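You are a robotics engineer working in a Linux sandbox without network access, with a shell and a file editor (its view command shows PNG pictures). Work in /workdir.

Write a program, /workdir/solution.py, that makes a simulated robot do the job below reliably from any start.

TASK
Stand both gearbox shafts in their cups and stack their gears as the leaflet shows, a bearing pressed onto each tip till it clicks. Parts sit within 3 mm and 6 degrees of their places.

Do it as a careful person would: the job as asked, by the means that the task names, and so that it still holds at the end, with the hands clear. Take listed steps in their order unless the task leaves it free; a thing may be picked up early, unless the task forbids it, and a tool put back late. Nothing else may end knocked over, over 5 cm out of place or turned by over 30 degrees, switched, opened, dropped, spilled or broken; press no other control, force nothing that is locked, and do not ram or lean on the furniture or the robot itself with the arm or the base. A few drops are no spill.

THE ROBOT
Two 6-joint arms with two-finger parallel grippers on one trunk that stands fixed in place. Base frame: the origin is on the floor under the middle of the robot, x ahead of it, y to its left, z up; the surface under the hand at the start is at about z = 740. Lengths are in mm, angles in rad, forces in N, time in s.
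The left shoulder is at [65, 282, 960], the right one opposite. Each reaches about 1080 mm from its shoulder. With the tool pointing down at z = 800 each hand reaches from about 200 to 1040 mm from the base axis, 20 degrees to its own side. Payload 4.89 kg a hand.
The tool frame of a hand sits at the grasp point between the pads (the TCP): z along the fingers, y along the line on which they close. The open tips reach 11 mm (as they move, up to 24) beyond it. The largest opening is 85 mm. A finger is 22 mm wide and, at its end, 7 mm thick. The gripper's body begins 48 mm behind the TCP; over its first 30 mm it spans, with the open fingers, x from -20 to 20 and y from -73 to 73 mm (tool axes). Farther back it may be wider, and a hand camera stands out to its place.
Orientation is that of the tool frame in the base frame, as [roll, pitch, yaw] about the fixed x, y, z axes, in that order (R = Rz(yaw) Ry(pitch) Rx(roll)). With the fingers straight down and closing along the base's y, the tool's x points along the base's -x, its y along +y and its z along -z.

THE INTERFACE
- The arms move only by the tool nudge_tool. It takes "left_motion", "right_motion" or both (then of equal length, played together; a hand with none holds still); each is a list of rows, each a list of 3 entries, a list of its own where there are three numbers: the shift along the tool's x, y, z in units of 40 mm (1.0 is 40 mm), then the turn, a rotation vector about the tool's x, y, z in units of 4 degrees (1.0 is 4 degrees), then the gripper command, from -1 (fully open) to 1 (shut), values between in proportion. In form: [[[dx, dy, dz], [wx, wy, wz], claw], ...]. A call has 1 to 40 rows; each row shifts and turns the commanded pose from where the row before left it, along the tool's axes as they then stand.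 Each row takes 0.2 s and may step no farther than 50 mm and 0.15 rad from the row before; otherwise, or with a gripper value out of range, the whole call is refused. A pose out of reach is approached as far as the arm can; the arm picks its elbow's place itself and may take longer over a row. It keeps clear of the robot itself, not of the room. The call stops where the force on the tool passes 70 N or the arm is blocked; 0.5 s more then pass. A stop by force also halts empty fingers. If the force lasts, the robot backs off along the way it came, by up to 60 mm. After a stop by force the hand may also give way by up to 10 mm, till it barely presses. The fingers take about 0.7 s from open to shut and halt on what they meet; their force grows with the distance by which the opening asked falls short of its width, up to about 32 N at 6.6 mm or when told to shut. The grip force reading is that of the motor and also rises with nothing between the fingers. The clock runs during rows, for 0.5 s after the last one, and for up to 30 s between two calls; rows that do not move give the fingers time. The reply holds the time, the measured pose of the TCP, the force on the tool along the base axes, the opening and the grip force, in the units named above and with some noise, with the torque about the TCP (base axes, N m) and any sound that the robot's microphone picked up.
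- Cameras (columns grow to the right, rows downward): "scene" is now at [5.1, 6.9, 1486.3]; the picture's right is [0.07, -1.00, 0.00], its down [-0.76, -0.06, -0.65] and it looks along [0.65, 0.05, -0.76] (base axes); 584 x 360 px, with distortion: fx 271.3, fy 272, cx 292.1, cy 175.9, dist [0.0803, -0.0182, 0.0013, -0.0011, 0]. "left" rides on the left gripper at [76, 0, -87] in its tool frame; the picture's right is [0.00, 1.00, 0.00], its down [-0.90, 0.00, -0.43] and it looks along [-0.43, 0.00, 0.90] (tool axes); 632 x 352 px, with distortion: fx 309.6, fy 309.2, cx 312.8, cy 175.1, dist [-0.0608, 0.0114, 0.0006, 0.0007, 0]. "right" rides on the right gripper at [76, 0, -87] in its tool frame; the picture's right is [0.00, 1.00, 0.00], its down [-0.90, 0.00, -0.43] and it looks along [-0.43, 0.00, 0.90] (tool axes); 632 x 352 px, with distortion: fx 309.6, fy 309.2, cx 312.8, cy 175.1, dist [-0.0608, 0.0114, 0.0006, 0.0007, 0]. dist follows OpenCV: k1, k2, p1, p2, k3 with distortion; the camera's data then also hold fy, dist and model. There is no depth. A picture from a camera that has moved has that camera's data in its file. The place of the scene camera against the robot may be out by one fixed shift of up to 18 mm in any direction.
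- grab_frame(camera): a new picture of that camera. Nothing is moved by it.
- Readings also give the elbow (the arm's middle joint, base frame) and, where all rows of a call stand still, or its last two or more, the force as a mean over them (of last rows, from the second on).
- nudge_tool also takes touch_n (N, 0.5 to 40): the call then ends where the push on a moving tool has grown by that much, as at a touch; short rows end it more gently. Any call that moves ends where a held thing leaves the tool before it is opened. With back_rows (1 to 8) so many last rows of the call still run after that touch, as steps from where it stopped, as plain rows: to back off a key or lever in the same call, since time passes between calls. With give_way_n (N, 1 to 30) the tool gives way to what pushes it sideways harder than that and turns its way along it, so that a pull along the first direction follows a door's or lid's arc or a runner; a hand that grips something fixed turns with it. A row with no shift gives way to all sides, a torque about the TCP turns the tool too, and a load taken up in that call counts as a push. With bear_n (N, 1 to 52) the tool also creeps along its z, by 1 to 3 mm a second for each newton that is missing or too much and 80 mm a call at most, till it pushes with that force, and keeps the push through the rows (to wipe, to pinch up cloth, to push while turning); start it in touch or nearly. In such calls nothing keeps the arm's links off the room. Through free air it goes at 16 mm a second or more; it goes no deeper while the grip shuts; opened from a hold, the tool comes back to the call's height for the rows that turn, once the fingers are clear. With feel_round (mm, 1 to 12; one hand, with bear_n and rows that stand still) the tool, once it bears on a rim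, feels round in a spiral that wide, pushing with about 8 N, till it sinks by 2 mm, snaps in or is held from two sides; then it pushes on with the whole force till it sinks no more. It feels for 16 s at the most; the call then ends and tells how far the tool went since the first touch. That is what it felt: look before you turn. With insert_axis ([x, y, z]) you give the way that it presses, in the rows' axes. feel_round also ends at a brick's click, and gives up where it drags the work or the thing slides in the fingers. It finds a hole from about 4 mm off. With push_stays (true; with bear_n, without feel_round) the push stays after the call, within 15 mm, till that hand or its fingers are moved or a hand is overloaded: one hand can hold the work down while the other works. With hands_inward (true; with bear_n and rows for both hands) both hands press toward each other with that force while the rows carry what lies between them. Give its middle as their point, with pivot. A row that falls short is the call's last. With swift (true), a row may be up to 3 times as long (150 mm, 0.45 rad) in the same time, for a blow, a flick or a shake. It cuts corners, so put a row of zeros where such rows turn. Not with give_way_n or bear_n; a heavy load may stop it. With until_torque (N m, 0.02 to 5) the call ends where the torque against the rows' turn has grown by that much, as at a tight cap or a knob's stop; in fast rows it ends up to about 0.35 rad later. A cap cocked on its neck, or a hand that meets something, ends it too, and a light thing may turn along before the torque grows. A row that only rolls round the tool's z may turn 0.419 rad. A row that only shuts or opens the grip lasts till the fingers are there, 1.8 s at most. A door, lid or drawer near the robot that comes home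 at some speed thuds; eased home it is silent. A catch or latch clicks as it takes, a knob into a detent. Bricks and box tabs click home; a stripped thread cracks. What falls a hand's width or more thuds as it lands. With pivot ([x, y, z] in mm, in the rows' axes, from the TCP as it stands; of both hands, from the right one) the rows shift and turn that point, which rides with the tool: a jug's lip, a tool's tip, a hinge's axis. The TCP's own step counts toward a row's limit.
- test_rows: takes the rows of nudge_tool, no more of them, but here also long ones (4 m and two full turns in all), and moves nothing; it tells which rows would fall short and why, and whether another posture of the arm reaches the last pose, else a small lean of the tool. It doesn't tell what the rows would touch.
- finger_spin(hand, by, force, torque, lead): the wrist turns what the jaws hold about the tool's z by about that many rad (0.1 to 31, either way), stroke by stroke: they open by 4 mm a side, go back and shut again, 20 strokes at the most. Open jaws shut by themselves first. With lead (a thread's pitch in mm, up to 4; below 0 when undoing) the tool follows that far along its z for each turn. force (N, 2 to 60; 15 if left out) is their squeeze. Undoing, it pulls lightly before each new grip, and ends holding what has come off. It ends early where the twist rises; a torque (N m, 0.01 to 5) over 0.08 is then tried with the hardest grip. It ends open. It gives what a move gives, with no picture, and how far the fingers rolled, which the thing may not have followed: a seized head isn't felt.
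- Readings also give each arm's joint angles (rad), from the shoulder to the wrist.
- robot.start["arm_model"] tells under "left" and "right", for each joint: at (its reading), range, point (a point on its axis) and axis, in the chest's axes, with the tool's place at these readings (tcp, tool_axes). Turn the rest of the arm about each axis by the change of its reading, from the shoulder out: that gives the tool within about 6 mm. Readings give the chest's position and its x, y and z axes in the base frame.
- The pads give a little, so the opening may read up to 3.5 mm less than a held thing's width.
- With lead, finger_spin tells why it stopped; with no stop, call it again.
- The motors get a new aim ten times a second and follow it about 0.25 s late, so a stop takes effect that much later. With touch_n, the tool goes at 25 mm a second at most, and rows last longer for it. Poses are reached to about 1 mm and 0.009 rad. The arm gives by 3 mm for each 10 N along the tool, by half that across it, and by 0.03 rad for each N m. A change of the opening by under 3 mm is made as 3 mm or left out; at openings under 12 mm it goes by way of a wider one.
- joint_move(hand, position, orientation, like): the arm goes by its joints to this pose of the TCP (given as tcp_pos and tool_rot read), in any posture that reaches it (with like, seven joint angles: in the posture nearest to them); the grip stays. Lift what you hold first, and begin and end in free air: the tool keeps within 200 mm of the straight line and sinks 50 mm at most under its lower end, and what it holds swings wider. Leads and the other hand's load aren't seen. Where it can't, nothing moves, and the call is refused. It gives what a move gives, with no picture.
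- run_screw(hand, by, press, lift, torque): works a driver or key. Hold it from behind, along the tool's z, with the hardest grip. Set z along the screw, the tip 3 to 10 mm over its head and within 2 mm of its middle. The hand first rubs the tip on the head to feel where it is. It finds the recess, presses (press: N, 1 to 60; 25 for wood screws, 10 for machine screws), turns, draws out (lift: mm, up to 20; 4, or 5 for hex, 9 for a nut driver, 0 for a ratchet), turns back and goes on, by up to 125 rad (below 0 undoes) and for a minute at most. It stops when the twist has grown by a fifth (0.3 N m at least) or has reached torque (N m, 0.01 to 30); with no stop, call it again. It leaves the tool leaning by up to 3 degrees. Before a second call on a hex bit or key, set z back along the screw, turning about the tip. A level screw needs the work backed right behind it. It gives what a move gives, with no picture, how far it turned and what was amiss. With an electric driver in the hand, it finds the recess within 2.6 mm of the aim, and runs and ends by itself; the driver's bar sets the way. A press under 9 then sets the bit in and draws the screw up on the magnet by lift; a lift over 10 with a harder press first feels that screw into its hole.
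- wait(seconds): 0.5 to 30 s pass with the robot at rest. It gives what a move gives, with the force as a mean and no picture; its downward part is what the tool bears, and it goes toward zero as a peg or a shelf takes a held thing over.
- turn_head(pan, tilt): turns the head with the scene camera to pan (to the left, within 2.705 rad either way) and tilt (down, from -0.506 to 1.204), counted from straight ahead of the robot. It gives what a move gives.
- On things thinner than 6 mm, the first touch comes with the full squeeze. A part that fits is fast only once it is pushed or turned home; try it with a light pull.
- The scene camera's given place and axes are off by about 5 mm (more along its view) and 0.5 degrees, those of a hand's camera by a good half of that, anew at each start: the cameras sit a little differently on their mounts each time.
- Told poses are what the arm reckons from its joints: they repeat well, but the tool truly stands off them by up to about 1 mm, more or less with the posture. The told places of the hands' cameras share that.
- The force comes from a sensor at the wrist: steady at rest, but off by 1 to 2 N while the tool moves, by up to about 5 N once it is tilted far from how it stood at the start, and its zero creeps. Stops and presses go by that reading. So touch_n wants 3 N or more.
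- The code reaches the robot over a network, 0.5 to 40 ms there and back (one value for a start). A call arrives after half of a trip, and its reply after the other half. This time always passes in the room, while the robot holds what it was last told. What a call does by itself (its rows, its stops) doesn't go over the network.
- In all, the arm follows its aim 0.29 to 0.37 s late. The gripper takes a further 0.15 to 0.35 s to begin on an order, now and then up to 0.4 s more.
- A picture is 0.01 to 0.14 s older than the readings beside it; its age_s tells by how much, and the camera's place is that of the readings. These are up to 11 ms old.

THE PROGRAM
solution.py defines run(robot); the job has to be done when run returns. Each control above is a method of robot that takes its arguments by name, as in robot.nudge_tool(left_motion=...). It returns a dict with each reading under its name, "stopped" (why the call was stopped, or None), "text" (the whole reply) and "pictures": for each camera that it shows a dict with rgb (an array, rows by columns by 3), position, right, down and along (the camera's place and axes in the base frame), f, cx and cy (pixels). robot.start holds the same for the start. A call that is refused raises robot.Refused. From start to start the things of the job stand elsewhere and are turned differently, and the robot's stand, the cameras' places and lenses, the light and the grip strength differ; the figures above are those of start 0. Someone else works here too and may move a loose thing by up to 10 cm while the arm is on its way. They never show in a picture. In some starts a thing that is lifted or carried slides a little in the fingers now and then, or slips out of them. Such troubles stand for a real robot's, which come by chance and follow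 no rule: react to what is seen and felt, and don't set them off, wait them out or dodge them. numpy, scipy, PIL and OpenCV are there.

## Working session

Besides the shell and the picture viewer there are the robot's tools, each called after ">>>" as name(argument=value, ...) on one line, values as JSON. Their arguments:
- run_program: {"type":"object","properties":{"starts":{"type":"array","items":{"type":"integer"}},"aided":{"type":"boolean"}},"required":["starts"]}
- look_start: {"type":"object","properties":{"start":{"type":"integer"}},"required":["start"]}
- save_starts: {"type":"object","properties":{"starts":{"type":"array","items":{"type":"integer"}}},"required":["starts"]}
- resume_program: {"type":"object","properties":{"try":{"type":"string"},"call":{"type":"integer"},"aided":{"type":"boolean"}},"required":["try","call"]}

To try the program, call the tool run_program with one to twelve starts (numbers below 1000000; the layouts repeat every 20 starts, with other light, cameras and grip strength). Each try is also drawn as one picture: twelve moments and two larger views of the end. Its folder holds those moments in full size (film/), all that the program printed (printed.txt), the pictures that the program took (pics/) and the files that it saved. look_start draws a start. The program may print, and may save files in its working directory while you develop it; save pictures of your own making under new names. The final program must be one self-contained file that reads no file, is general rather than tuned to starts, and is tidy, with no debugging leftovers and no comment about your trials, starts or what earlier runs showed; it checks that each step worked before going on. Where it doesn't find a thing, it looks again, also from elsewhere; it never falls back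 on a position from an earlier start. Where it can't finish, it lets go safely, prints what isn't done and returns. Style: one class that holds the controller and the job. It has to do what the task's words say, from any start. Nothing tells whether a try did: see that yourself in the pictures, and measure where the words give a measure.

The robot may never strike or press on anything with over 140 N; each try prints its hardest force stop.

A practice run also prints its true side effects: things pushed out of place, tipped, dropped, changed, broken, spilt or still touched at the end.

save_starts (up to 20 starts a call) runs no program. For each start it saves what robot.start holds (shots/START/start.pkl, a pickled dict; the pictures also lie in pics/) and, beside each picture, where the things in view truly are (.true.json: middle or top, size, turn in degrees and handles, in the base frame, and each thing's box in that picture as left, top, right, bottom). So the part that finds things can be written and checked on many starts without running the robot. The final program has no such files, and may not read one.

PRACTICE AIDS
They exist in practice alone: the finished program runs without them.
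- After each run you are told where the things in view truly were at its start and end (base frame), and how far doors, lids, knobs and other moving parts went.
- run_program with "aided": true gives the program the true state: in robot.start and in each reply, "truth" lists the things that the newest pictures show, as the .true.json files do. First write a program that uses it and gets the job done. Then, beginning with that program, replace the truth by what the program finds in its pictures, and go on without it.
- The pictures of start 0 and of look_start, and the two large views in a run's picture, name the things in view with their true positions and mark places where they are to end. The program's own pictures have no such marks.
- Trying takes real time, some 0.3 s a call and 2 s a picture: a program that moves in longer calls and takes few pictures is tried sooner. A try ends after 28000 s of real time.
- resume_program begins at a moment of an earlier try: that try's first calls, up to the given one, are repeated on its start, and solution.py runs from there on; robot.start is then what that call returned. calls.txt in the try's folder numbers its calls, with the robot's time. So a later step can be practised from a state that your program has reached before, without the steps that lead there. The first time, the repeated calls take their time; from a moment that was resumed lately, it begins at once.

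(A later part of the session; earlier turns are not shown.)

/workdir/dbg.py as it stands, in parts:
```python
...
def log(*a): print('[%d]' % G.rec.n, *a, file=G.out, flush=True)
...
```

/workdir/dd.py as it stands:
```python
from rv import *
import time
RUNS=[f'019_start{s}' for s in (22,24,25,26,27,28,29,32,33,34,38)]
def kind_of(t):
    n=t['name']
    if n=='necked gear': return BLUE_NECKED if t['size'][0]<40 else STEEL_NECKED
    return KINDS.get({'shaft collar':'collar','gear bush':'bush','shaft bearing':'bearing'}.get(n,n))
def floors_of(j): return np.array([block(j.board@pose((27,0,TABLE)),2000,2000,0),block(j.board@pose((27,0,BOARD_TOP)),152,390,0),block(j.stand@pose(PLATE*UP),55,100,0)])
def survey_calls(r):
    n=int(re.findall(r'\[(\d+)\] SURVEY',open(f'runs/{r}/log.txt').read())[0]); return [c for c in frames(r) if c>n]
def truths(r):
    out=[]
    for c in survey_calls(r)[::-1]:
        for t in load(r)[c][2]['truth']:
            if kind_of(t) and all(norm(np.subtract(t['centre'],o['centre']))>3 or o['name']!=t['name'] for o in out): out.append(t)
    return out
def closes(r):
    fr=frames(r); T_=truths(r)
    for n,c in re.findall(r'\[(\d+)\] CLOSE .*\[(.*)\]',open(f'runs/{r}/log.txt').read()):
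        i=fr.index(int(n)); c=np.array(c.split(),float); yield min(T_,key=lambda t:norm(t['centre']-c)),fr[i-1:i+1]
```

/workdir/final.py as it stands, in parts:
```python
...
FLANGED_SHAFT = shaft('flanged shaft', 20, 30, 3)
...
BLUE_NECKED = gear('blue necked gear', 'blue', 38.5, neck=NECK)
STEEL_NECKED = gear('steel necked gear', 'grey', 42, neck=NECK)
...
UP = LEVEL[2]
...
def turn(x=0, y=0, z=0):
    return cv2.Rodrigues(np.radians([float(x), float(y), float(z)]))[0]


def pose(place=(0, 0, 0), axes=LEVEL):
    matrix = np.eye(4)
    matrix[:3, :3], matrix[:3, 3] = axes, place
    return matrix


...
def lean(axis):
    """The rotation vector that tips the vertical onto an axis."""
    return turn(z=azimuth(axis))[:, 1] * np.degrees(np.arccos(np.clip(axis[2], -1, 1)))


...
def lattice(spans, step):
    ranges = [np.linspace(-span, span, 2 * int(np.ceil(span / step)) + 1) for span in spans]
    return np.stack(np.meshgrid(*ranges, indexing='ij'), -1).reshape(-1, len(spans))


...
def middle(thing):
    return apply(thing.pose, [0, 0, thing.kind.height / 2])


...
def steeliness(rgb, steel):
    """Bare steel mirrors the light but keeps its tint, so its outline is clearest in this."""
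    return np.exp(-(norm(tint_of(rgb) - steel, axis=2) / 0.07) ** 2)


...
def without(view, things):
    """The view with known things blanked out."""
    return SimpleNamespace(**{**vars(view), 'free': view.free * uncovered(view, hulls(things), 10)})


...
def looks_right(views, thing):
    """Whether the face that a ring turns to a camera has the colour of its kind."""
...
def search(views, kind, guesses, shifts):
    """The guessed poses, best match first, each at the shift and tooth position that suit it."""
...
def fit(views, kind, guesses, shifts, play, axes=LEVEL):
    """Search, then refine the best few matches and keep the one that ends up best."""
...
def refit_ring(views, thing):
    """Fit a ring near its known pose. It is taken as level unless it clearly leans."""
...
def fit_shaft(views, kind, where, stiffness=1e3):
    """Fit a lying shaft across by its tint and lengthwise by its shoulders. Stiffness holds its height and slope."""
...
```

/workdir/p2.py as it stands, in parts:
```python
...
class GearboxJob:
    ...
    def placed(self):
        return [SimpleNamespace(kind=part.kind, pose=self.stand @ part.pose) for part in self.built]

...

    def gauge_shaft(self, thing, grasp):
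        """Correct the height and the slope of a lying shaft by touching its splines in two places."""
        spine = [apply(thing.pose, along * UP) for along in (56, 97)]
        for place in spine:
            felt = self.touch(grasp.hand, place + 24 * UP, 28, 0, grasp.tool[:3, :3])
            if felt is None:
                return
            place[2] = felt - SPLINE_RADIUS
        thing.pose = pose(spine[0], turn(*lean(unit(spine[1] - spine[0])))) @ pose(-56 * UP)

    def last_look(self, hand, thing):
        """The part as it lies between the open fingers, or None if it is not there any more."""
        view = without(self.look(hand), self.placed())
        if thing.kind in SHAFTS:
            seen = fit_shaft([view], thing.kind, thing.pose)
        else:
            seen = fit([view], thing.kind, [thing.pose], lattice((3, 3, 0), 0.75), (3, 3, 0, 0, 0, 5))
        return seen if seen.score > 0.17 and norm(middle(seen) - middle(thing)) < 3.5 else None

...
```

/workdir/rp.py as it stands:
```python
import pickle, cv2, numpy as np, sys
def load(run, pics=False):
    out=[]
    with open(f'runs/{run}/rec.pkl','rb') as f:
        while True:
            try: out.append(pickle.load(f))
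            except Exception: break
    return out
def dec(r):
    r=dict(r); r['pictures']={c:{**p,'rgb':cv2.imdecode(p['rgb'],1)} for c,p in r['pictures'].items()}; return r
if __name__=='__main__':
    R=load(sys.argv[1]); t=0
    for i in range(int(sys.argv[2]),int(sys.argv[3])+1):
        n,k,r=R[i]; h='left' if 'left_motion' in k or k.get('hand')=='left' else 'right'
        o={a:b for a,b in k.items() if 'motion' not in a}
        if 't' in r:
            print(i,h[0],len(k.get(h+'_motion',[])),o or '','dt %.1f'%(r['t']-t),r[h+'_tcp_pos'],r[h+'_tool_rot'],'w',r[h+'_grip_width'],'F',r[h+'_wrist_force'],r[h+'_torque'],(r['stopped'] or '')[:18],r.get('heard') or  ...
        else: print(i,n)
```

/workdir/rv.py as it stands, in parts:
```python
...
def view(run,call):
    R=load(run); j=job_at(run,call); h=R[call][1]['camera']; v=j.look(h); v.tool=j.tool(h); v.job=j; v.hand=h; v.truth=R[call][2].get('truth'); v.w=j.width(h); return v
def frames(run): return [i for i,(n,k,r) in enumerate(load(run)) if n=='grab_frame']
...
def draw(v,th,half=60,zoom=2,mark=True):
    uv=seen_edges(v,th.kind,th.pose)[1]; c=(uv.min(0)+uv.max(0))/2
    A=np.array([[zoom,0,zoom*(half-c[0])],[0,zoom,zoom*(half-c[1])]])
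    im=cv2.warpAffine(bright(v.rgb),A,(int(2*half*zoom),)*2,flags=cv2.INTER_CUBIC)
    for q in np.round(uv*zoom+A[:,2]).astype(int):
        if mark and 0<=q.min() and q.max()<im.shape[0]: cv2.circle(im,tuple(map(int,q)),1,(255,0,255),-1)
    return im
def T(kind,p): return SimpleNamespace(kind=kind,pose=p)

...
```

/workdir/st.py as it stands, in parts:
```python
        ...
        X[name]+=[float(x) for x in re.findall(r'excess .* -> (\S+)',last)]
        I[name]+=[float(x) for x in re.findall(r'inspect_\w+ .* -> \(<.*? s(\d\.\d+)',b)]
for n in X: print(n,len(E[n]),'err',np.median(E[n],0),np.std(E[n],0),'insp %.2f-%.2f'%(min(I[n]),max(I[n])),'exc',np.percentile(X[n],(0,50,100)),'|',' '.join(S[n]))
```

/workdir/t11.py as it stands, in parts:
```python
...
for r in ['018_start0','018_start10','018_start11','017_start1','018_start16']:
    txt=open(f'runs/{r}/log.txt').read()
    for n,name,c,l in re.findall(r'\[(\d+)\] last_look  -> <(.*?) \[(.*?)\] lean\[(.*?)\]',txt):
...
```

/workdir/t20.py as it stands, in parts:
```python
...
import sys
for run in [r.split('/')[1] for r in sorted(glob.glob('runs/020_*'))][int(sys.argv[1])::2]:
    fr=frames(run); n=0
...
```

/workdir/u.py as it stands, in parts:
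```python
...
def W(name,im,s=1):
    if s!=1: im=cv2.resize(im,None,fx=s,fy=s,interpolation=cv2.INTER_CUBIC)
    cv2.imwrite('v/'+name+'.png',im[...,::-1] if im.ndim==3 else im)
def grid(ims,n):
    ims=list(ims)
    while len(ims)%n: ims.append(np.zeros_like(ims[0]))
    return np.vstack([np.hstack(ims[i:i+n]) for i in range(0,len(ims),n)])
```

```bash
cd /workdir && python rp.py 024_start9 199 236 | cut -c1-200; cat > t21.py <<'E'
from rv import *
r='024_start18'
ims=[]
for c in (260,283):
    v=view(r,c); j=v.job
    t=[t for t in v.truth if 'flanged' in t['name']][0]; print(t)
    p=pose((465.7,-182.9,750.9),turn(96,0,0))@pose(-59*UP)
    s=fit_shaft([without(v,j.placed())],FLANGED_SHAFT,p); print(s.score, middle(s))
    ims+= [draw(v,T(FLANGED_SHAFT,p),200,1.5),draw(v,s,200,1.5)]
W('a',grid(ims,2))
E
python t21.py
```

```text
199 l 7  dt 348.6 [635.6, 188.9, 919.3] [-2.909, 0.29, 2.359] w 27.5 F [-0.3, -0.7, 0.1] [0.08, -0.02, 0.01]  
200 l 12  dt 3.1 [694.0, 134.8, 919.8] [3.14, -0.267, -3.136] w 27.5 F [-0.4, 0.0, -0.3] [-0.02, -0.05, -0.01]  
201 l 2  dt 1.1 [693.9, 134.4, 916.1] [3.14, -0.267, -3.136] w 27.5 F [0.2, -0.6, -0.5] [0.09, 0.03, -0.02]  
202 grab_frame
203 l 3  dt 1.5 [694.3, 134.9, 906.6] [3.141, -0.395, -3.138] w 27.5 F [-0.1, -0.2, -0.5] [0.02, 0.0, -0.02]  
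204 l 25 {'touch_n': 4} dt 5.7 [693.5, 134.4, 836.2] [3.141, -0.396, -3.138] w 27.3 F [-0.8, -0.4, -0.4] [0.05, -0.1, -0.02]  
205 l 1  dt 1.5 [693.5, 134.4, 836.3] [3.141, -0.396, -3.138] w 37.2 F [-1.0, -0.3, 0.2] [0.04, -0.16, -0.02]  
206 l 4  dt 1.5 [693.5, 134.5, 848.8] [3.141, -0.396, -3.138] w 37.2 F [-0.8, -0.9, -1.6] [0.12, -0.03, -0.05]  
207 l 4  dt 1.6 [694.0, 134.4, 919.3] [3.141, -0.396, -3.138] w 37.2 F [-0.2, -0.9, -1.2] [0.13, 0.04, -0.08]  
208 l 9  dt 2.5 [682.5, 134.6, 919.6] [3.138, 0.52, 3.136] w 19.1 F [0.0, 0.0, 0.5] [0.01, 0.05, 0.02]  
209 l 32 {'touch_n': 4} dt 3.1 [681.7, 134.4, 889.4] [3.138, 0.518, 3.136] w 19.1 F [-0.9, -0.3, 1.0] [0.05, -0.01, 0.06] stopped in row 13  
210 l 21 {'touch_n': 4} dt 1.1 [681.6, 134.4, 889.2] [3.138, 0.518, 3.136] w 19.1 F [-1.2, 0.7, 1.8] [-0.04, -0.02, -0.01] stopped in row 3 ( 
211 l 3  dt 1.3 [681.8, 134.3, 920.1] [3.138, 0.518, 3.136] w 19.1 F [0.7, -0.3, 0.2] [0.04, 0.11, 0.03]  
212 l 6  dt 1.9 [684.0, 134.2, 919.5] [-3.138, 0.0, 3.14] w 37.2 F [0.2, 0.3, -0.3] [-0.05, 0.02, 0.0]  
213 l 2  dt 1.1 [685.2, 134.2, 907.1] [-3.138, 0.0, 3.14] w 37.2 F [0.1, -0.1, -0.2] [0.01, 0.02, 0.0]  
214 l 10 {'touch_n': 4} dt 2.7 [684.7, 134.3, 881.4] [-3.138, 0.0, 3.14] w 37.2 F [0.2, -0.2, 0.1] [0.03, 0.04, 0.01]  
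215 l 1  dt 1.5 [684.7, 134.4, 881.4] [-3.14, 0.0, 3.14] w 27.5 F [-0.1, 0.1, 0.2] [0.04, 0.02, 0.0]  
216 l 3 {'touch_n': 8} dt 1.3 [684.7, 134.4, 885.6] [-3.138, 0.0, 3.14] w 27.5 F [0.3, -0.3, -0.7] [0.04, 0.06, -0.01]  
217 l 5  dt 1.8 [684.7, 134.4, 885.5] [-3.138, 0.0, -2.756] w 27.5 F [0.0, -0.3, -0.3] [0.04, -0.01, -0.01]  
218 l 4 {'touch_n': 4} dt 1.2 [684.9, 134.2, 881.9] [-3.14, 0.0, -2.758] w 27.5 F [-0.4, 0.1, 0.6] [0.02, -0.03, 0.0] stopped in row 4 ( 
219 l 3 {'touch_n': 4} dt 1.2 [684.9, 134.2, 881.9] [-3.14, 0.0, -2.758] w 27.5 F [0.1, -0.2, 0.6] [0.08, 0.03, 0.0] stopped in row 3 ( 
220 l 1  dt 1.3 [684.9, 134.2, 881.9] [-3.14, 0.0, -2.758] w 36.7 F [0.1, -0.5, -0.1] [0.07, 0.01, -0.01]  
221 l 3  dt 1.3 [684.9, 134.2, 919.3] [-3.14, 0.0, -2.758] w 36.7 F [-0.4, 0.1, -0.7] [-0.01, -0.06, -0.01]  
222 l 9  dt 2.5 [682.1, 134.4, 920.4] [-3.135, 0.526, -3.138] w 19.6 F [-0.1, 0.3, 0.4] [-0.02, 0.04, -0.01]  
223 l 32 {'touch_n': 4} dt 3.1 [681.5, 134.7, 890.6] [-3.135, 0.523, -3.138] w 19.6 F [-0.3, 0.3, 1.7] [-0.01, 0.08, 0.02] stopped in row 13  
224 l 22 {'touch_n': 4} dt 1.1 [681.4, 134.7, 890.5] [-3.135, 0.523, -3.136] w 19.6 F [-0.4, 0.5, 1.3] [-0.03, 0.05, 0.01] stopped in row 3 ( 
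225 l 3  dt 1.3 [681.7, 134.8, 919.5] [-3.135, 0.523, -3.136] w 19.6 F [0.2, 0.0, -0.4] [0.01, 0.01, 0.01]  
226 l 14  dt 3.5 [684.9, 134.0, 919.4] [3.14, 0.0, 2.098] w 36.7 F [-0.5, -0.2, 0.2] [0.04, -0.07, 0.0]  
227 l 2  dt 1.1 [685.0, 133.8, 908.9] [3.14, 0.0, 2.098] w 36.7 F [0.3, 0.3, 0.7] [-0.04, 0.05, 0.01]  
228 l 10 {'touch_n': 4} dt 2.7 [684.9, 133.9, 883.0] [3.14, 0.0, 2.098] w 36.7 F [0.0, 0.0, 0.2] [0.0, 0.02, -0.01]  
229 l 1  dt 5.7 [684.6, 133.7, 883.2] [-3.136, 0.002, 2.098] w 17.6 F [-1.9, -0.7, 0.8] [-0.19, 0.12, -0.01]  
230 l 1  dt 1.3 [684.9, 134.0, 883.1] [3.14, 0.003, 2.098] w 36.7 F [-0.1, -0.2, -0.5] [0.03, -0.02, 0.0]  
231 l 3  dt 1.4 [684.8, 133.9, 919.6] [3.14, 0.003, 2.098] w 36.7 F [0.2, -0.3, -0.3] [0.04, 0.03, -0.01]  
232 l 14  dt 3.5 [681.9, 134.4, 919.7] [-3.14, 0.522, -3.138] w 19.6 F [-0.1, 0.4, 0.2] [-0.05, 0.0, 0.0]  
233 l 32 {'touch_n': 4} dt 3.0 [681.6, 134.3, 890.8] [-3.14, 0.522, -3.14] w 20.0 F [-0.3, -0.1, 1.7] [0.05, 0.1, 0.06] stopped in row 12  
234 l 22 {'touch_n': 4} dt 1.1 [681.4, 134.4, 890.6] [-3.14, 0.522, -3.14] w 20.0 F [-0.7, -0.1, 1.3] [0.04, 0.01, 0.05] stopped in row 3 ( 
235 l 3  dt 1.3 [681.5, 134.3, 920.0] [-3.14, 0.522, -3.14] w 20.0 F [-0.3, -0.2, -0.6] [0.02, -0.06, 0.04]  
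236 l 14  dt 3.5 [683.6, 134.6, 919.9] [-3.138, -0.002, -2.093] w 36.7 F [-0.2, -1.0, -0.2] [0.13, -0.03, 0.0]  
{'name': 'flanged shaft', 'centre': [465.0, -181.0, 752.0], 'size': [30.0, 30.0, 118.0], 'yaw': 179.0, 'tilt': 96, 'foot_top_z': [731.0, 773.0]}
0.11656055627562723 [ 468.85 -182.87  750.56]
{'name': 'flanged shaft', 'centre': [465.0, -181.0, 752.0], 'size': [30.0, 30.0, 118.0], 'yaw': 179.0, 'tilt': 96, 'foot_top_z': [731.0, 773.0]}
0.07622272728412112 [ 468.   -183.17  750.5 ]
```

View /workdir/v/a.png

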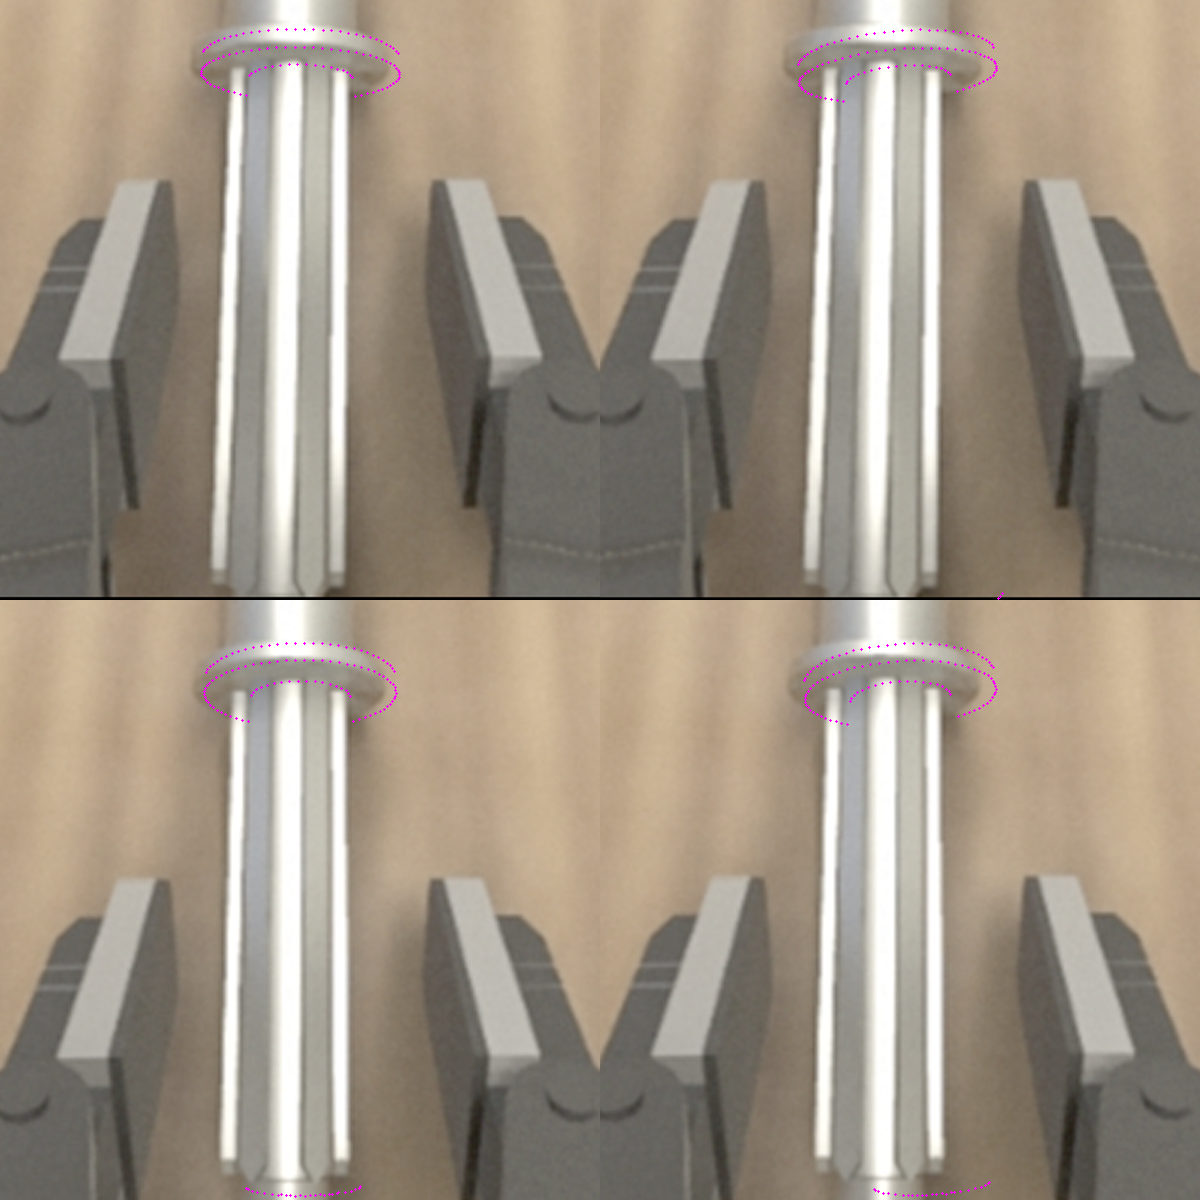

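```bash
cd /workdir && cat > t21.py <<'E'
from rv import *
import sys
ims=[]
for r in sorted(glob.glob('runs/024_*')+glob.glob('runs/020_*')):
    r=r[5:]
    L_=[l for l in open(f'runs/{r}/log.txt')]
    out=[]
    for i,l in enumerate(L_):
        if 'last_look' in l and 'gauge_shaft' in L_[i-2]:
            c=int(l[1:l.index(']')]); m=re.search(r's(\d\.\d+)',l)
            out.append((c,m.group(1) if m else None))
    print(r,out)
    for c,s in out[:3]:
        if s is None or float(s)<0.3:
            v=view(r,c); t=steeliness(v.rgb,v.steel)*v.free
            a=cv2.resize(v.rgb[:,332:932],None,fx=.4,fy=.4); b=cv2.resize(np.dstack([t*255]*3).astype(np.uint8)[:,332:932],None,fx=.4,fy=.4)
            cv2.putText(a,f'{r} {c} {s}',(2,15),0,.45,(255,0,0),1)
            ims+=[a,b]
print(len(ims))
W('a',grid(ims[:24],6))
E
python t21.py
```

```text
020_start12 [(107, '0.45'), (144, '0.51')]
020_start13 [(105, '0.48'), (169, '0.39')]
020_start16 [(107, '0.50'), (145, '0.45')]
020_start18 [(107, '0.38'), (141, '0.21'), (183, None), (206, None), (229, None), (252, None), (275, None), (298, None), (321, None), (344, None)]
020_start2 [(105, '0.47'), (143, '0.44')]
020_start3 [(105, '0.40'), (141, '0.41')]
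020_start4 [(105, '0.49'), (155, '0.42')]
020_start5 [(105, '0.42'), (138, '0.30'), (172, '0.41'), (210, '0.31'), (245, None), (268, '0.37')]
020_start6 [(107, '0.51'), (160, '0.35')]
020_start7 [(105, '0.47'), (138, '0.38'), (172, '0.48'), (208, '0.53'), (241, '0.64')]
020_start8 [(105, '0.47'), (143, '0.52')]
020_start9 [(105, '0.52'), (137, '0.44'), (171, '0.49'), (207, '0.61'), (242, '0.38'), (277, '0.54')]
024_start0 [(105, '0.57'), (141, '0.43')]
024_start1 [(105, '0.54'), (142, '0.37')]
024_start10 [(105, '0.52'), (143, '0.60')]
024_start11 [(105, '0.51'), (141, '0.46')]
024_start12 [(107, '0.47'), (145, '0.51')]
024_start14 [(105, '0.50'), (142, '0.47')]
024_start15 [(105, '0.46'), (141, '0.50')]
024_start16 [(107, '0.55'), (148, '0.47')]
024_start17 [(105, '0.45'), (141, '0.34'), (176, '0.45'), (212, '0.57')]
024_start18 [(108, '0.46'), (144, '0.26'), (224, '0.46'), (260, None), (283, None), (306, None), (329, None), (352, None), (375, None), (398, None), (421, None), (444, None), (467, None), (490, None)]
024_start19 [(105, '0.47'), (142, '0.61')]
024_start9 [(105, '0.53'), (143, '0.56')]
6
```

View /workdir/v/a.png

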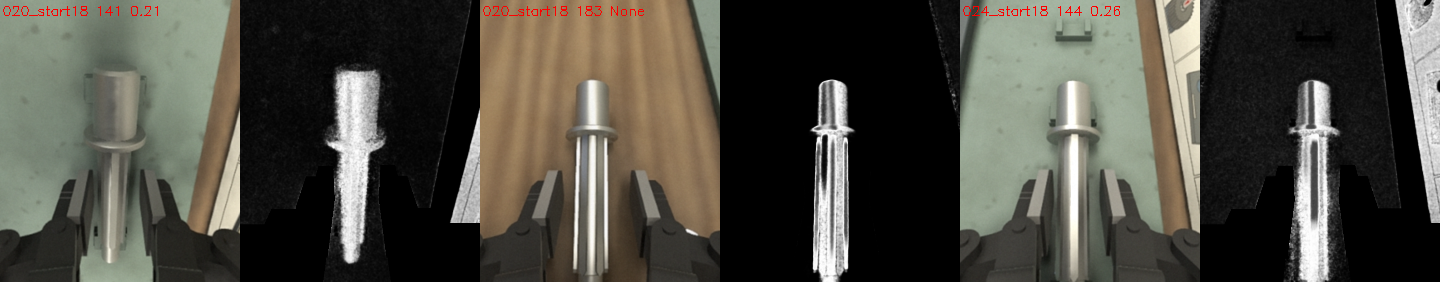

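```bash
cd /workdir && ls runs/024_start9 runs/024_start9/film | grep -v state | head -40; python rp.py 024_start9 236 296 | awk '$3==1' | cut -c1-150
```

```text
runs/024_start9:
calls.txt
film
film.png
log.txt
pics
printed.txt
rec.pkl
solution.py

runs/024_start9/film:
00_0s.png
01_18s.png
02_46s.png
03_81s.png
04_105s.png
05_133s.png
06_186s.png
07_234s.png
08_292s.png
09_381s.png
10_477s.png
11_559s.png
239 l 1  dt 5.7 [684.1, 134.6, 884.2] [3.135, -0.002, -2.095] w 17.6 F [-2.1, 1.2, 3.0] [0.2, 0.36, -0.06]  
240 l 1  dt 1.9 [683.9, 134.6, 884.1] [3.135, 0.002, -2.096] w 36.7 F [0.4, -0.6, 0.1] [0.1, 0.07, 0.0]  
249 l 1  dt 1.3 [684.8, 134.5, 885.3] [3.14, 0.003, 2.622] w 18.7 F [0.1, 0.6, 4.5] [0.09, -0.07, -0.03]  
250 l 1  dt 1.9 [684.9, 134.7, 885.3] [3.14, 0.003, 2.622] w 36.7 F [-0.2, -0.4, 0.0] [0.06, -0.03, 0.0]  
259 l 1  dt 5.7 [684.5, 134.4, 884.5] [-3.142, 0.0, -2.618] w 18.5 F [-0.5, -0.1, 2.8] [0.12, 0.01, 0.02]  
260 l 1  dt 1.3 [684.6, 134.5, 882.5] [-3.14, 0.0, -2.618] w 37.2 F [-0.2, -0.6, 0.2] [0.08, -0.02, 0.01]  
269 l 1  dt 5.8 [684.4, 134.3, 883.6] [-3.135, -0.002, 1.836] w 18.0 F [-2.4, -0.3, 0.5] [-0.03, 0.26, 0.01]  
270 l 1  dt 1.3 [684.4, 134.2, 883.5] [3.14, -0.002, 1.836] w 36.7 F [-0.4, -0.4, 0.0] [0.06, -0.05, 0.0]  
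279 l 1  dt 5.7 [683.8, 134.6, 882.9] [3.133, -0.005, -1.835] w 18.0 F [-1.9, 0.5, 1.4] [0.11, 0.35, 0.0]  
280 l 1  dt 1.3 [684.0, 134.5, 882.7] [3.141, -0.002, -1.834] w 36.7 F [-0.4, -0.3, 0.0] [0.02, -0.06, 0.0]  
290 l 1  dt 1.5 [684.4, 134.3, 882.8] [-3.138, 0.0, -3.138] w 27.5 F [-0.7, -0.8, 0.3] [0.04, -0.09, 0.02]  
295 l 1  dt 1.3 [684.6, 134.3, 882.2] [-3.138, -0.002, -2.883] w 37.6 F [-0.2, -0.9, 0.0] [0.1, -0.02, 0.02]  
```

```bash
cd /workdir && python -c "
import cv2
a=cv2.imread('runs/024_start9/film.png'); print(a.shape); b=cv2.imread('runs/024_start9/film/11_559s.png'); print(b.shape)
cv2.imwrite('v/a.png',a[a.shape[0]//2:])"
```

```text
(1000, 1280, 3)
(400, 640, 3)
```

View /workdir/v/a.png

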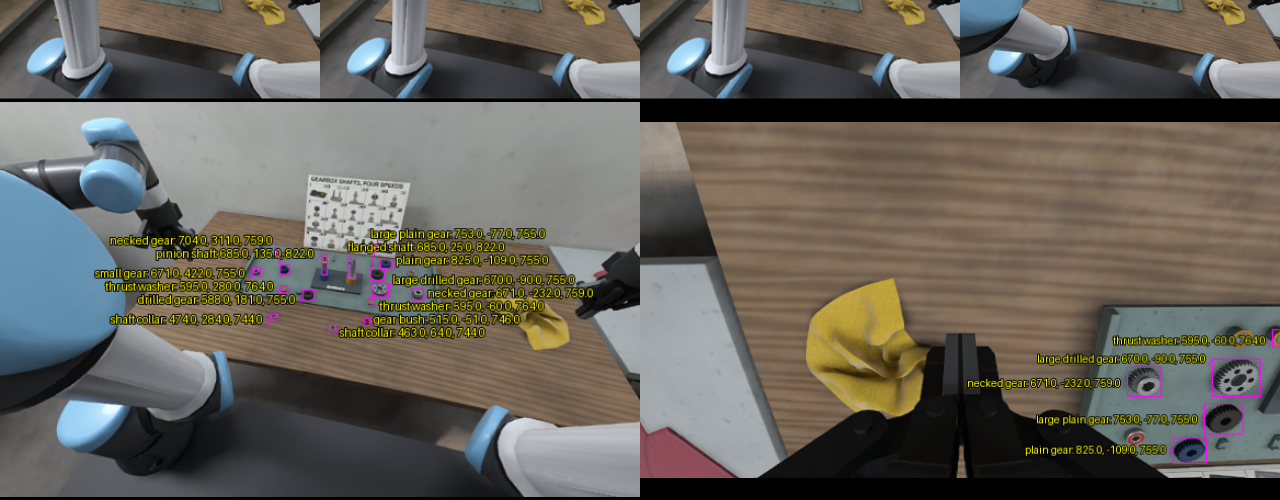

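```bash
cd /workdir && for a in "024_start0 5" "024_start1 12" "024_start10 5"; do set -- $a; sed -n "/FLIP/,\$p" runs/$1/log.txt | grep -v '^      <[^sb]\|^      <b[eu]\|^      <sm' | cut -c1-220 | head -32; done
```

```text
[261] FLIP blue necked gear
[267] notice (v,v,v) -> None missing []
      <steel necked gear [ 620.1 -224.9  758.6] lean[-2.6  1.4] s0.34 err[ 0.1  0.1 -0.4]>
      <blue necked gear [396.7  -0.3 750.3] lean[179.9   4.4] s0.68 err[-0.3 -0.3  0.3]/180> 
[267] ===== 5 blue necked gear t 469.0
[274] inspect_ring <blue necked gear [396.7  -0.3 750.3] lean[179.9   4.4] s0.68 err[-0.3 -0.3  0.3]/180> -> (None,(v,v,v))  
[274] notice (v,v,v) -> None missing []
      <steel necked gear [ 620.1 -224.9  758.6] lean[-2.6  1.4] s0.34 err[ 0.1  0.1 -0.4]>
      <blue necked gear [397.3  -0.1 748.8] lean[179.9   5.1] s0.39 err[ 0.3 -0.1 -1.2]/180> 
[280] inspect_ring <blue necked gear [397.3  -0.1 748.8] lean[179.9   5.1] s0.39 err[ 0.3 -0.1 -1.2]/180> -> (<blue necked gear [397.3  -0.2 749. ] lean[179.9   5.3] s0.41 err[ 0.3 -0.2 -1. ]/180>,(v,v,v))  
[280] plan_grasp  -> <yaw -26 lean[26.9 53.6] open 48 room 3.7 cost 55.3 z 762.7>  
[284] last_look  -> <blue necked gear [396.6   0.3 749. ] lean[179.9   4.5] s0.50 err[-0.4  0.3 -1. ]/180>  
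[286] pick  -> True <blue necked gear [395.7   0.5 764. ] lean[161.1 -80.1] s0.00 err[-0.3  0.5 -1. ]/180> in hand [-2.6  0.  23.4] 
[286] deliver 0 -> False  
[291]       feel left 20.3 h -34.7 F [-0.8, 0.1, 0.4] [0.04, -0.14, 0.08] <blue necked gear [414.8 -30.7 758.3] lean[89.8 -0.1] s0.00 err[-0.2 -0.7 -0.7]/90> in hand [-2.6  0.  23.4]
[291] lay_down  -> None  
[300] notice (v,v,v) -> None missing ['blue necked gear']
      <steel necked gear [ 620.1 -224.9  758.6] lean[-2.6  1.4] s0.34 err[ 0.1  0.1 -0.4]>
[325] notice .. ((0),..,(62,76,90)) 0.2 -> None missing ['blue necked gear']
      <steel necked gear [ 620.7 -224.8  758. ] lean[0. 0.] s0.31 err[ 0.7  0.2 -1. ]>
[325] survey (-225,-65,95) (120,360) -> None  103s
[375] notice .. ((0),..,(62,76,90)) 0.2 -> None missing []
      <steel necked gear [ 620.4 -225.2  758. ] lean[0. 0.] s0.37 err[ 0.4 -0.2 -1. ]>
      <blue necked gear [417.6 -30.4 758.9] lean[90.6 -0.5] s0.23 err[ 0.6 -0.4 -0.1]/90> 92s
[375] survey (-290,-145,15,160) (20,240,480) -> None  93s
[382] inspect_ring <blue necked gear [417.6 -30.4 758.9] lean[90.6 -0.5] s0.23 err[ 0.6 -0.4 -0.1]/90> -> (None,(v,v,v))  
[382] notice (v,v,v) -> None missing ['blue necked gear']
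      <steel necked gear [ 620.4 -225.2  758. ] lean[0. 0.] s0.37 err[ 0.4 -0.2 -1. ]>
[495] FLIP steel necked gear
[502] notice (v,v,v) -> None missing []
      <steel necked gear [500.5  -6.8 750.3] lean[179.7  -9.7] s0.81 err[-0.5  0.2  0.3]/180> 
[502] ===== 12 steel necked gear t 847.1
[509] inspect_ring <steel necked gear [500.5  -6.8 750.3] lean[179.7  -9.7] s0.81 err[-0.5  0.2  0.3]/180> -> (<steel necked gear [500.6  -6.7 750. ] lean[179.7  -9.6] s0.69 err[-0.4  0.3  0. ]/180>,(v,v,v))  
[509] plan_grasp  -> <yaw 38 lean[-37.7  46.7] open 51 room 5.3 cost 53.9 z 763.0>  
[514] last_look  -> <steel necked gear [500.6  -7.  750. ] lean[179.7  -9.8] s0.87 err[-0.4  0.   0. ]/180>  
[516] pick  -> True <steel necked gear [500.4  -7.1 765.5] lean[139.8 113.3] s0.00 err[ 0.4 -0.1 -0.5]/180> in hand [-2.3  0.  20.3] 
[516] deliver 1 -> False  
[521]       feel left 23.0 h -32.0 F [-1.0, -0.7, 1.0] [-0.04, -0.2, -0.09] <steel necked gear [514.7  40.9 760.8] lean[-89.9  -0.5] s0.00 err[-0.3 -0.1 -0.2]/90> in hand [-2.3  0.  20.3]
[521] lay_down  -> None  
[530] notice (v,v,v) -> None missing ['steel necked gear']
[556] notice .. ((0),..,(62,76,90)) 0.2 -> None missing []
      <steel necked gear [514.8  41.1 760.8] lean[-90.4   0.1] s0.27 err[-0.2  0.1 -0.2]/90> 346s
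[556] survey (-225,-65,95) (120,360) -> None  346s
[562] inspect_ring <steel necked gear [514.8  41.1 760.8] lean[-90.4   0.1] s0.27 err[-0.2  0.1 -0.2]/90> -> (None,(v,v,v))  
[562] notice (v,v,v) -> None missing ['steel necked gear']
[612] notice .. ((0),..,(62,76,90)) 0.2 -> None missing []
      <steel necked gear [515.   41.2 760.8] lean[-90.9  -0.7] s0.23 err[-0.   0.2 -0.2]/90> 499s
[612] survey (-290,-145,15,160) (20,240,480) -> None  500s
[618] inspect_ring <steel necked gear [515.   41.2 760.8] lean[-90.9  -0.7] s0.23 err[-0.   0.2 -0.2]/90> -> (None,(v,v,v))  
[618] notice (v,v,v) -> None missing ['steel necked gear']
[263] FLIP blue necked gear
[269] notice (v,v,v) -> None missing []
      <steel necked gear [ 669.9 -224.6  758.4] lean[0. 0.] s0.40 err[-0.1  0.4 -0.6]>
      <blue necked gear [455.6  -5.2 749.5] lean[179.9  -5.5] s0.70 err[-0.4  0.8 -0.5]/180> 
[269] ===== 5 blue necked gear t 480.5
[276] inspect_ring <blue necked gear [455.6  -5.2 749.5] lean[179.9  -5.5] s0.70 err[-0.4  0.8 -0.5]/180> -> (<blue necked gear [455.8  -5.2 749.3] lean[179.9  -5.3] s0.54 err[-0.2  0.8 -0.7]/180>,(v,v,v))  
[276] plan_grasp  -> <yaw -33 lean[33.  50.1] open 48 room 3.8 cost 53.9 z 762.6>  
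[280] last_look  -> <blue necked gear [455.3  -5.1 749.3] lean[179.9  -5.4] s0.69 err[-0.7  0.9 -0.7]/180>  
[282] pick  -> True <blue necked gear [455.4  -4.7 765.1] lean[150.  -99.4] s0.00 err[ 0.4  0.3 -0.9]/180> in hand [-3.8  0.  20.7] 
[282] deliver 0 -> False  
[287]       feel left 21.3 h -33.7 F [0.2, 0.9, 2.1] [0.05, -0.03, 0.03] <blue necked gear [465.1 -69.6 759.1] lean[90.   0.1] s0.00 err[0.1 0.4 0.1]/90> in hand [-3.8  0.  20.7]
[287] lay_down  -> None  
[296] notice (v,v,v) -> None missing ['blue necked gear']
      <steel necked gear [ 669.9 -224.6  758.4] lean[0. 0.] s0.40 err[-0.1  0.4 -0.6]>
[321] notice .. ((0),..,(62,76,90)) 0.2 -> None missing []
      <steel necked gear [ 669.7 -224.2  758.6] lean[0. 0.] s0.40 err[-0.3  0.8 -0.4]>
      <blue necked gear [464.3 -68.7 759.1] lean[91.9  1. ] s0.28 err[-0.7  1.3  0.1]/90> 41s
[321] survey (-225,-65,95) (120,360) -> None  42s
[328] inspect_ring <blue necked gear [464.3 -68.7 759.1] lean[91.9  1. ] s0.28 err[-0.7  1.3  0.1]/90> -> (None,(v,v,v))  
[328] notice (v,v,v) -> None missing ['blue necked gear']
      <steel necked gear [ 669.7 -224.2  758.6] lean[0. 0.] s0.40 err[-0.3  0.8 -0.4]>
[377] notice .. ((0),..,(62,76,90)) 0.2 -> None missing ['blue necked gear']
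      <steel necked gear [ 670.  -224.7  758.6] lean[0. 0.] s0.47 err[ 0.   0.3 -0.4]>
[377] survey (-290,-145,15,160) (20,240,480) -> None  74s
```

```bash
cd /workdir && cat > t22.py <<'E'
from rv import *
ims=[]
for r,c,k,m,l in (('024_start0',382,BLUE_NECKED,(417.6,-30.4,758.9),(90.6,-.5)),('024_start1',562,STEEL_NECKED,(514.8,41.1,760.8),(-90.4,.1)),('024_start10',328,BLUE_NECKED,(464.3,-68.7,759.1),(91.9,1))):
    vs=[view(r,f) for f in [f for f in frames(r) if f<=c][-3:]]
    th=T(k,pose(m,turn(*l))@pose(-10*UP))
    s=refit_ring(vs,th); print(s.score,middle(s),lean(s.pose[:3,2]),looks_right(vs,s))
    s=fit(vs,k,[th.pose],lattice((3,3,3),1),(5,5,5,20,20,5)); print('  ',s.score,middle(s),lean(s.pose[:3,2]),looks_right(vs,s))
    ims+=[draw(v,s,80,2.2) for v in vs]
W('a',grid(ims,3))
E
python t22.py
```

```text
0.09843532788416257 [422.63 -27.91 760.78] [ -87.9  -157.08    0.  ] True
   0.030825481247353122 [417.2  -29.95 757.92] [90.95 -1.42  0.  ] True
0.12052848094083274 [517.82  39.79 766.43] [ -92.49 -154.42    0.  ] True
   0.07181759208381698 [515.36  40.95 761.54] [-91.03   0.02   0.  ] True
0.09123084560819691 [460.74 -65.82 764.62] [-179.61  -11.84    0.  ] True
   0.05528160090529601 [465.21 -68.98 758.74] [91.22 -0.38  0.  ] True
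```

View /workdir/v/a.png

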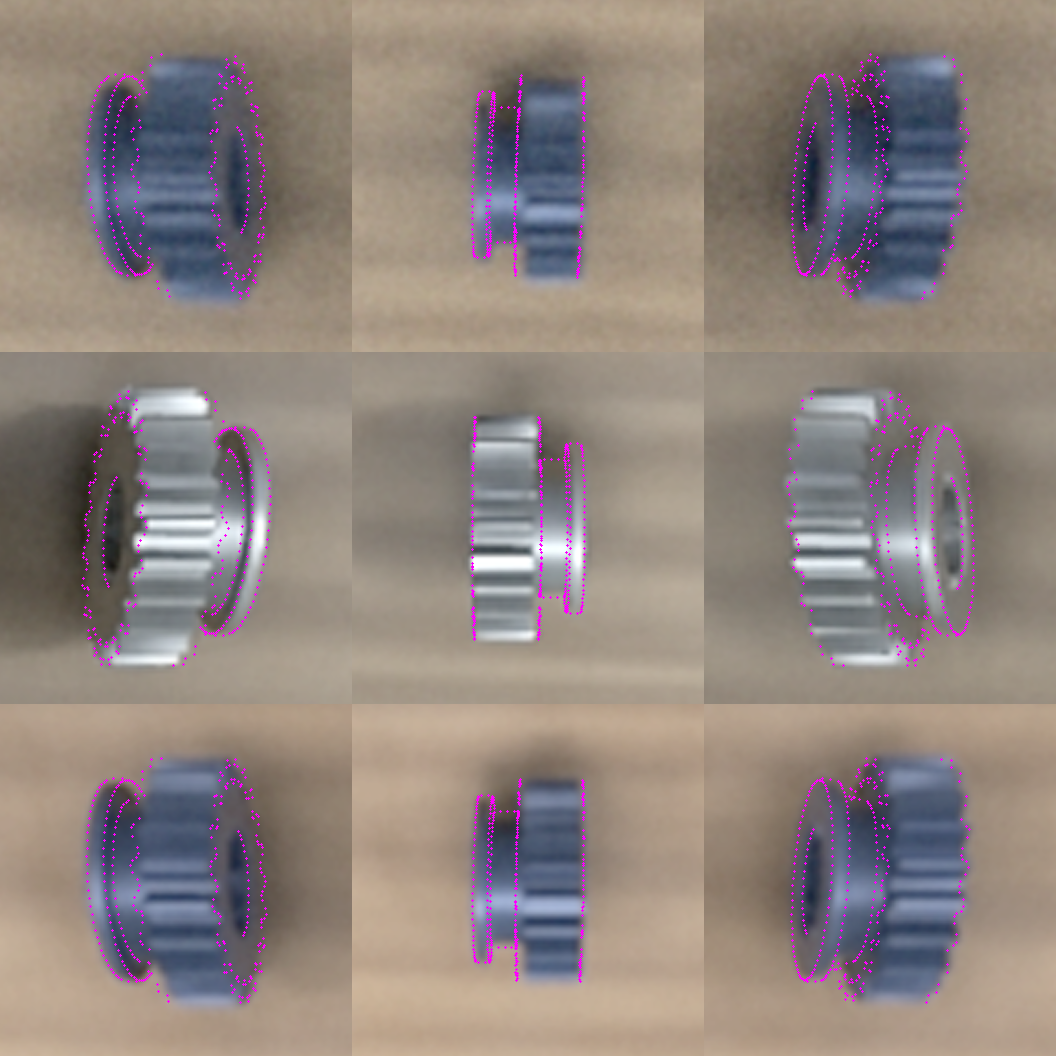

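```bash
cd /workdir && grep -h CLOSE runs/019_*/log.txt | awk '{print $NF}' | sort -n | uniq -c | tr '\n' ';'; echo; grep -h CLOSE runs/019_*/log.txt | awk '$NF>50' | cut -c1-100; cat tn.py; grep -h "inspect_ring" runs/02[04]_*/log.txt | grep -o "^.*\] inspect_ring <[a-z ]*\[[^>]*/[0-9]*>" | awk -F/ '{t=$NF+0; if (t>48) print}' | cut -c1-140
```

```text
     90 0;      1 4;      1 5;      2 8;      1 9;      1 13;      3 17;      1 18;      3 20;      3 21;      2 22;      1 23;      1 24;      2 28;      2 29;      2 30;      1 31;      1 32;      1 39;      1 42;      2 43;      1 44;      1 45;      1 54;      2 90;      2 92;      4 94;      1 96;      2 98;      1 107;      1 109;      1 136;      1 141;      1 158;      1 161;      1 163;      1 167;      1 168;      1 174;     19 180;
[366] CLOSE necked gear [570. 156. 759.] 180
[382] CLOSE thrust washer [592.  99. 750.] 180
[411] CLOSE shaft collar [ 463. -217.  744.] 180
[415] CLOSE large plain gear [ 668. -262.  755.] 180
[336] CLOSE necked gear [666. 100. 759.] 180
[340] CLOSE drilled gear [616.  93. 763.] 158
[348] CLOSE pinion shaft [781.  61. 760.] 94
[357] CLOSE flanged shaft [737. -55. 769.] 92
[361] CLOSE thrust washer [594. -96. 771.] 136
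[377] CLOSE large drilled gear [ 650. -183.  755.] 180
[335] CLOSE necked gear [636. 177. 759.] 180
[359] CLOSE small gear [646.  61. 777.] 90
[372] CLOSE thrust washer [ 598. -101.  762.] 180
[349] CLOSE shaft collar [508.  -5. 753.] 180
[370] CLOSE large drilled gear [ 582. -242.  762.] 167
[378] CLOSE gear bush [ 377. -291.  751.] 90
[334] CLOSE drilled gear [570. 113. 755.] 180
[342] CLOSE pinion shaft [680.  11. 763.] 98
[347] CLOSE thrust washer [540. -99. 762.] 180
[351] CLOSE flanged shaft [ 715. -102.  763.] 92
[321] CLOSE small gear [632. 210. 757.] 174
[329] CLOSE thrust washer [621. 204. 750.] 180
[337] CLOSE thrust washer [655. 185. 758.] 141
[345] CLOSE pinion shaft [797. 175. 760.] 94
[354] CLOSE flanged shaft [795.  24. 763.] 98
[347] CLOSE thrust washer [503.  17. 761.] 54
[376] CLOSE necked gear [ 602. -316.  759.] 180
[321] CLOSE thrust washer [497. 312. 750.] 180
[341] CLOSE drilled gear [513. 167. 762.] 161
[345] CLOSE pinion shaft [732. 156. 760.] 94
[350] CLOSE flanged shaft [539. -18. 788.] 109
[366] CLOSE plain gear [637. -40. 761.] 163
[370] CLOSE large drilled gear [577. -71. 761.] 168
[320] CLOSE shaft collar [563. 199. 753.] 180
[328] CLOSE thrust washer [574. 165. 750.] 180
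[336] CLOSE necked gear [631. 143. 768.] 107
[340] CLOSE pinion shaft [784. 110. 760.] 94
[348] CLOSE flanged shaft [764.  48. 761.] 96
[357] CLOSE thrust washer [562. -69. 750.] 180
[373] CLOSE large drilled gear [ 600. -105.  755.] 180
[360] CLOSE thrust washer [651. -34. 762.] 180
# replay of notice on recorded surveys
from dd import *
import sys
def truth_of(r,calls):
    out=[]
    for c in calls[::-1]:
        for t in load(r)[c][2]['truth']:
            if kind_of(t) and all(norm(np.subtract(t['centre'],o['centre']))>3 or o['name']!=t['name'] for o in out): out.append(t)
    return out
mode=sys.argv[1]; ims=[]
runs=sorted(d[5:] for d in glob.glob('runs/01[89]_*') if glob.glob(d+'/state*')) if mode=='first' else RUNS
for r in sys.argv[3:] or runs[int(sys.argv[2])::2]:
    n=min(int(re.findall(r'state(\d+)',f)[0]) for f in glob.glob(f'runs/{r}/state*.pkl'))
    calls=[c for c in frames(r) if c<=n][-12:] if mode=='first' else survey_calls(r)[:12]
    vs=[view(r,c) for c in calls]; j=vs[0].job; j.board=job_at(r,0).stand; Tr=truth_of(r,calls)
    j.fixtures=[block(j.board @ pose(top), a,b, 0) for top,a,b in FURNITURE]+([] if mode=='first' else j.fixtures[4:]); j.loose=[]
    if mode!='first': j.built=[SimpleNamespace(kind=k,cup=c,pose=pose(CUPS[c]+CUP_FLOOR*UP)) for k,c in LEAFLET[:2]] if any(abs(t['centre'][2]-822)<2 for t in Tr) else []
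    else: j.built=[]
    t0=time.process_time(); j.notice(vs,TILTS,LIKELY); t0=time.process_time()-t0
    s=''; ok=[]
    for th in j.loose:
        t=min((t for t in Tr if kind_of(t) is th.kind),key=lambda t:norm(middle(th)-t['centre']),default=None); e=middle(th)-t['centre'] if t else np.ones(3)*999
        tl=norm(lean(th.pose[:3,2])); dt=abs(tl-t['tilt']) if t else 0
        if t and th.kind.steps[1:]!=NECK: dt=min(dt,abs(180-tl-t['tilt']))
        if th.kind in SHAFTS: s+=' S(%.2f %s %.0f)'%(th.score,e.round(1),tl-t['tilt'] if t else 0)
        elif th.score>0.38 and norm(e)>50 and tl<3 and th.kind in (WASHER,BEARING): pass
        elif norm(e)>4.5 or dt>12: ims.append(draw((nearest_views(vs,middle(th))+vs)[0],th,60,1.2)); s+=' BAD(%s %.2f e%d t%d/%s)'%(th.kind.name,th.score,norm(e),tl,t and t['tilt'])
        else: ok.append(th.score)
    print(r,'%.0fs'%t0,'low',np.sort(ok)[:2],'miss',[k.name for k in j.missing(RINGS+SHAFTS)],s,flush=True)
if ims: W('n'+sys.argv[2],grid(ims,10))
[499] inspect_ring <bush [415.7  -7.2 746.3] lean[0. 0.] s0.74 err[ 0.7 -0.2  0.3]/180>
[274] inspect_ring <blue necked gear [396.7  -0.3 750.3] lean[179.9   4.4] s0.68 err[-0.3 -0.3  0.3]/180>
[280] inspect_ring <blue necked gear [397.3  -0.1 748.8] lean[179.9   5.1] s0.39 err[ 0.3 -0.1 -1.2]/180>
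[382] inspect_ring <blue necked gear [417.6 -30.4 758.9] lean[90.6 -0.5] s0.23 err[ 0.6 -0.4 -0.1]/90>
[509] inspect_ring <steel necked gear [500.5  -6.8 750.3] lean[179.7  -9.7] s0.81 err[-0.5  0.2  0.3]/180>
[562] inspect_ring <steel necked gear [514.8  41.1 760.8] lean[-90.4   0.1] s0.27 err[-0.2  0.1 -0.2]/90>
[618] inspect_ring <steel necked gear [515.   41.2 760.8] lean[-90.9  -0.7] s0.23 err[-0.   0.2 -0.2]/90>
[276] inspect_ring <blue necked gear [455.6  -5.2 749.5] lean[179.9  -5.5] s0.70 err[-0.4  0.8 -0.5]/180>
[328] inspect_ring <blue necked gear [464.3 -68.7 759.1] lean[91.9  1. ] s0.28 err[-0.7  1.3  0.1]/90>
[642] inspect_ring <plain gear [ 734.8 -266.9  754.8] lean[0. 0.] s0.53 err[-0.2  0.1 -0.2]/180>
```

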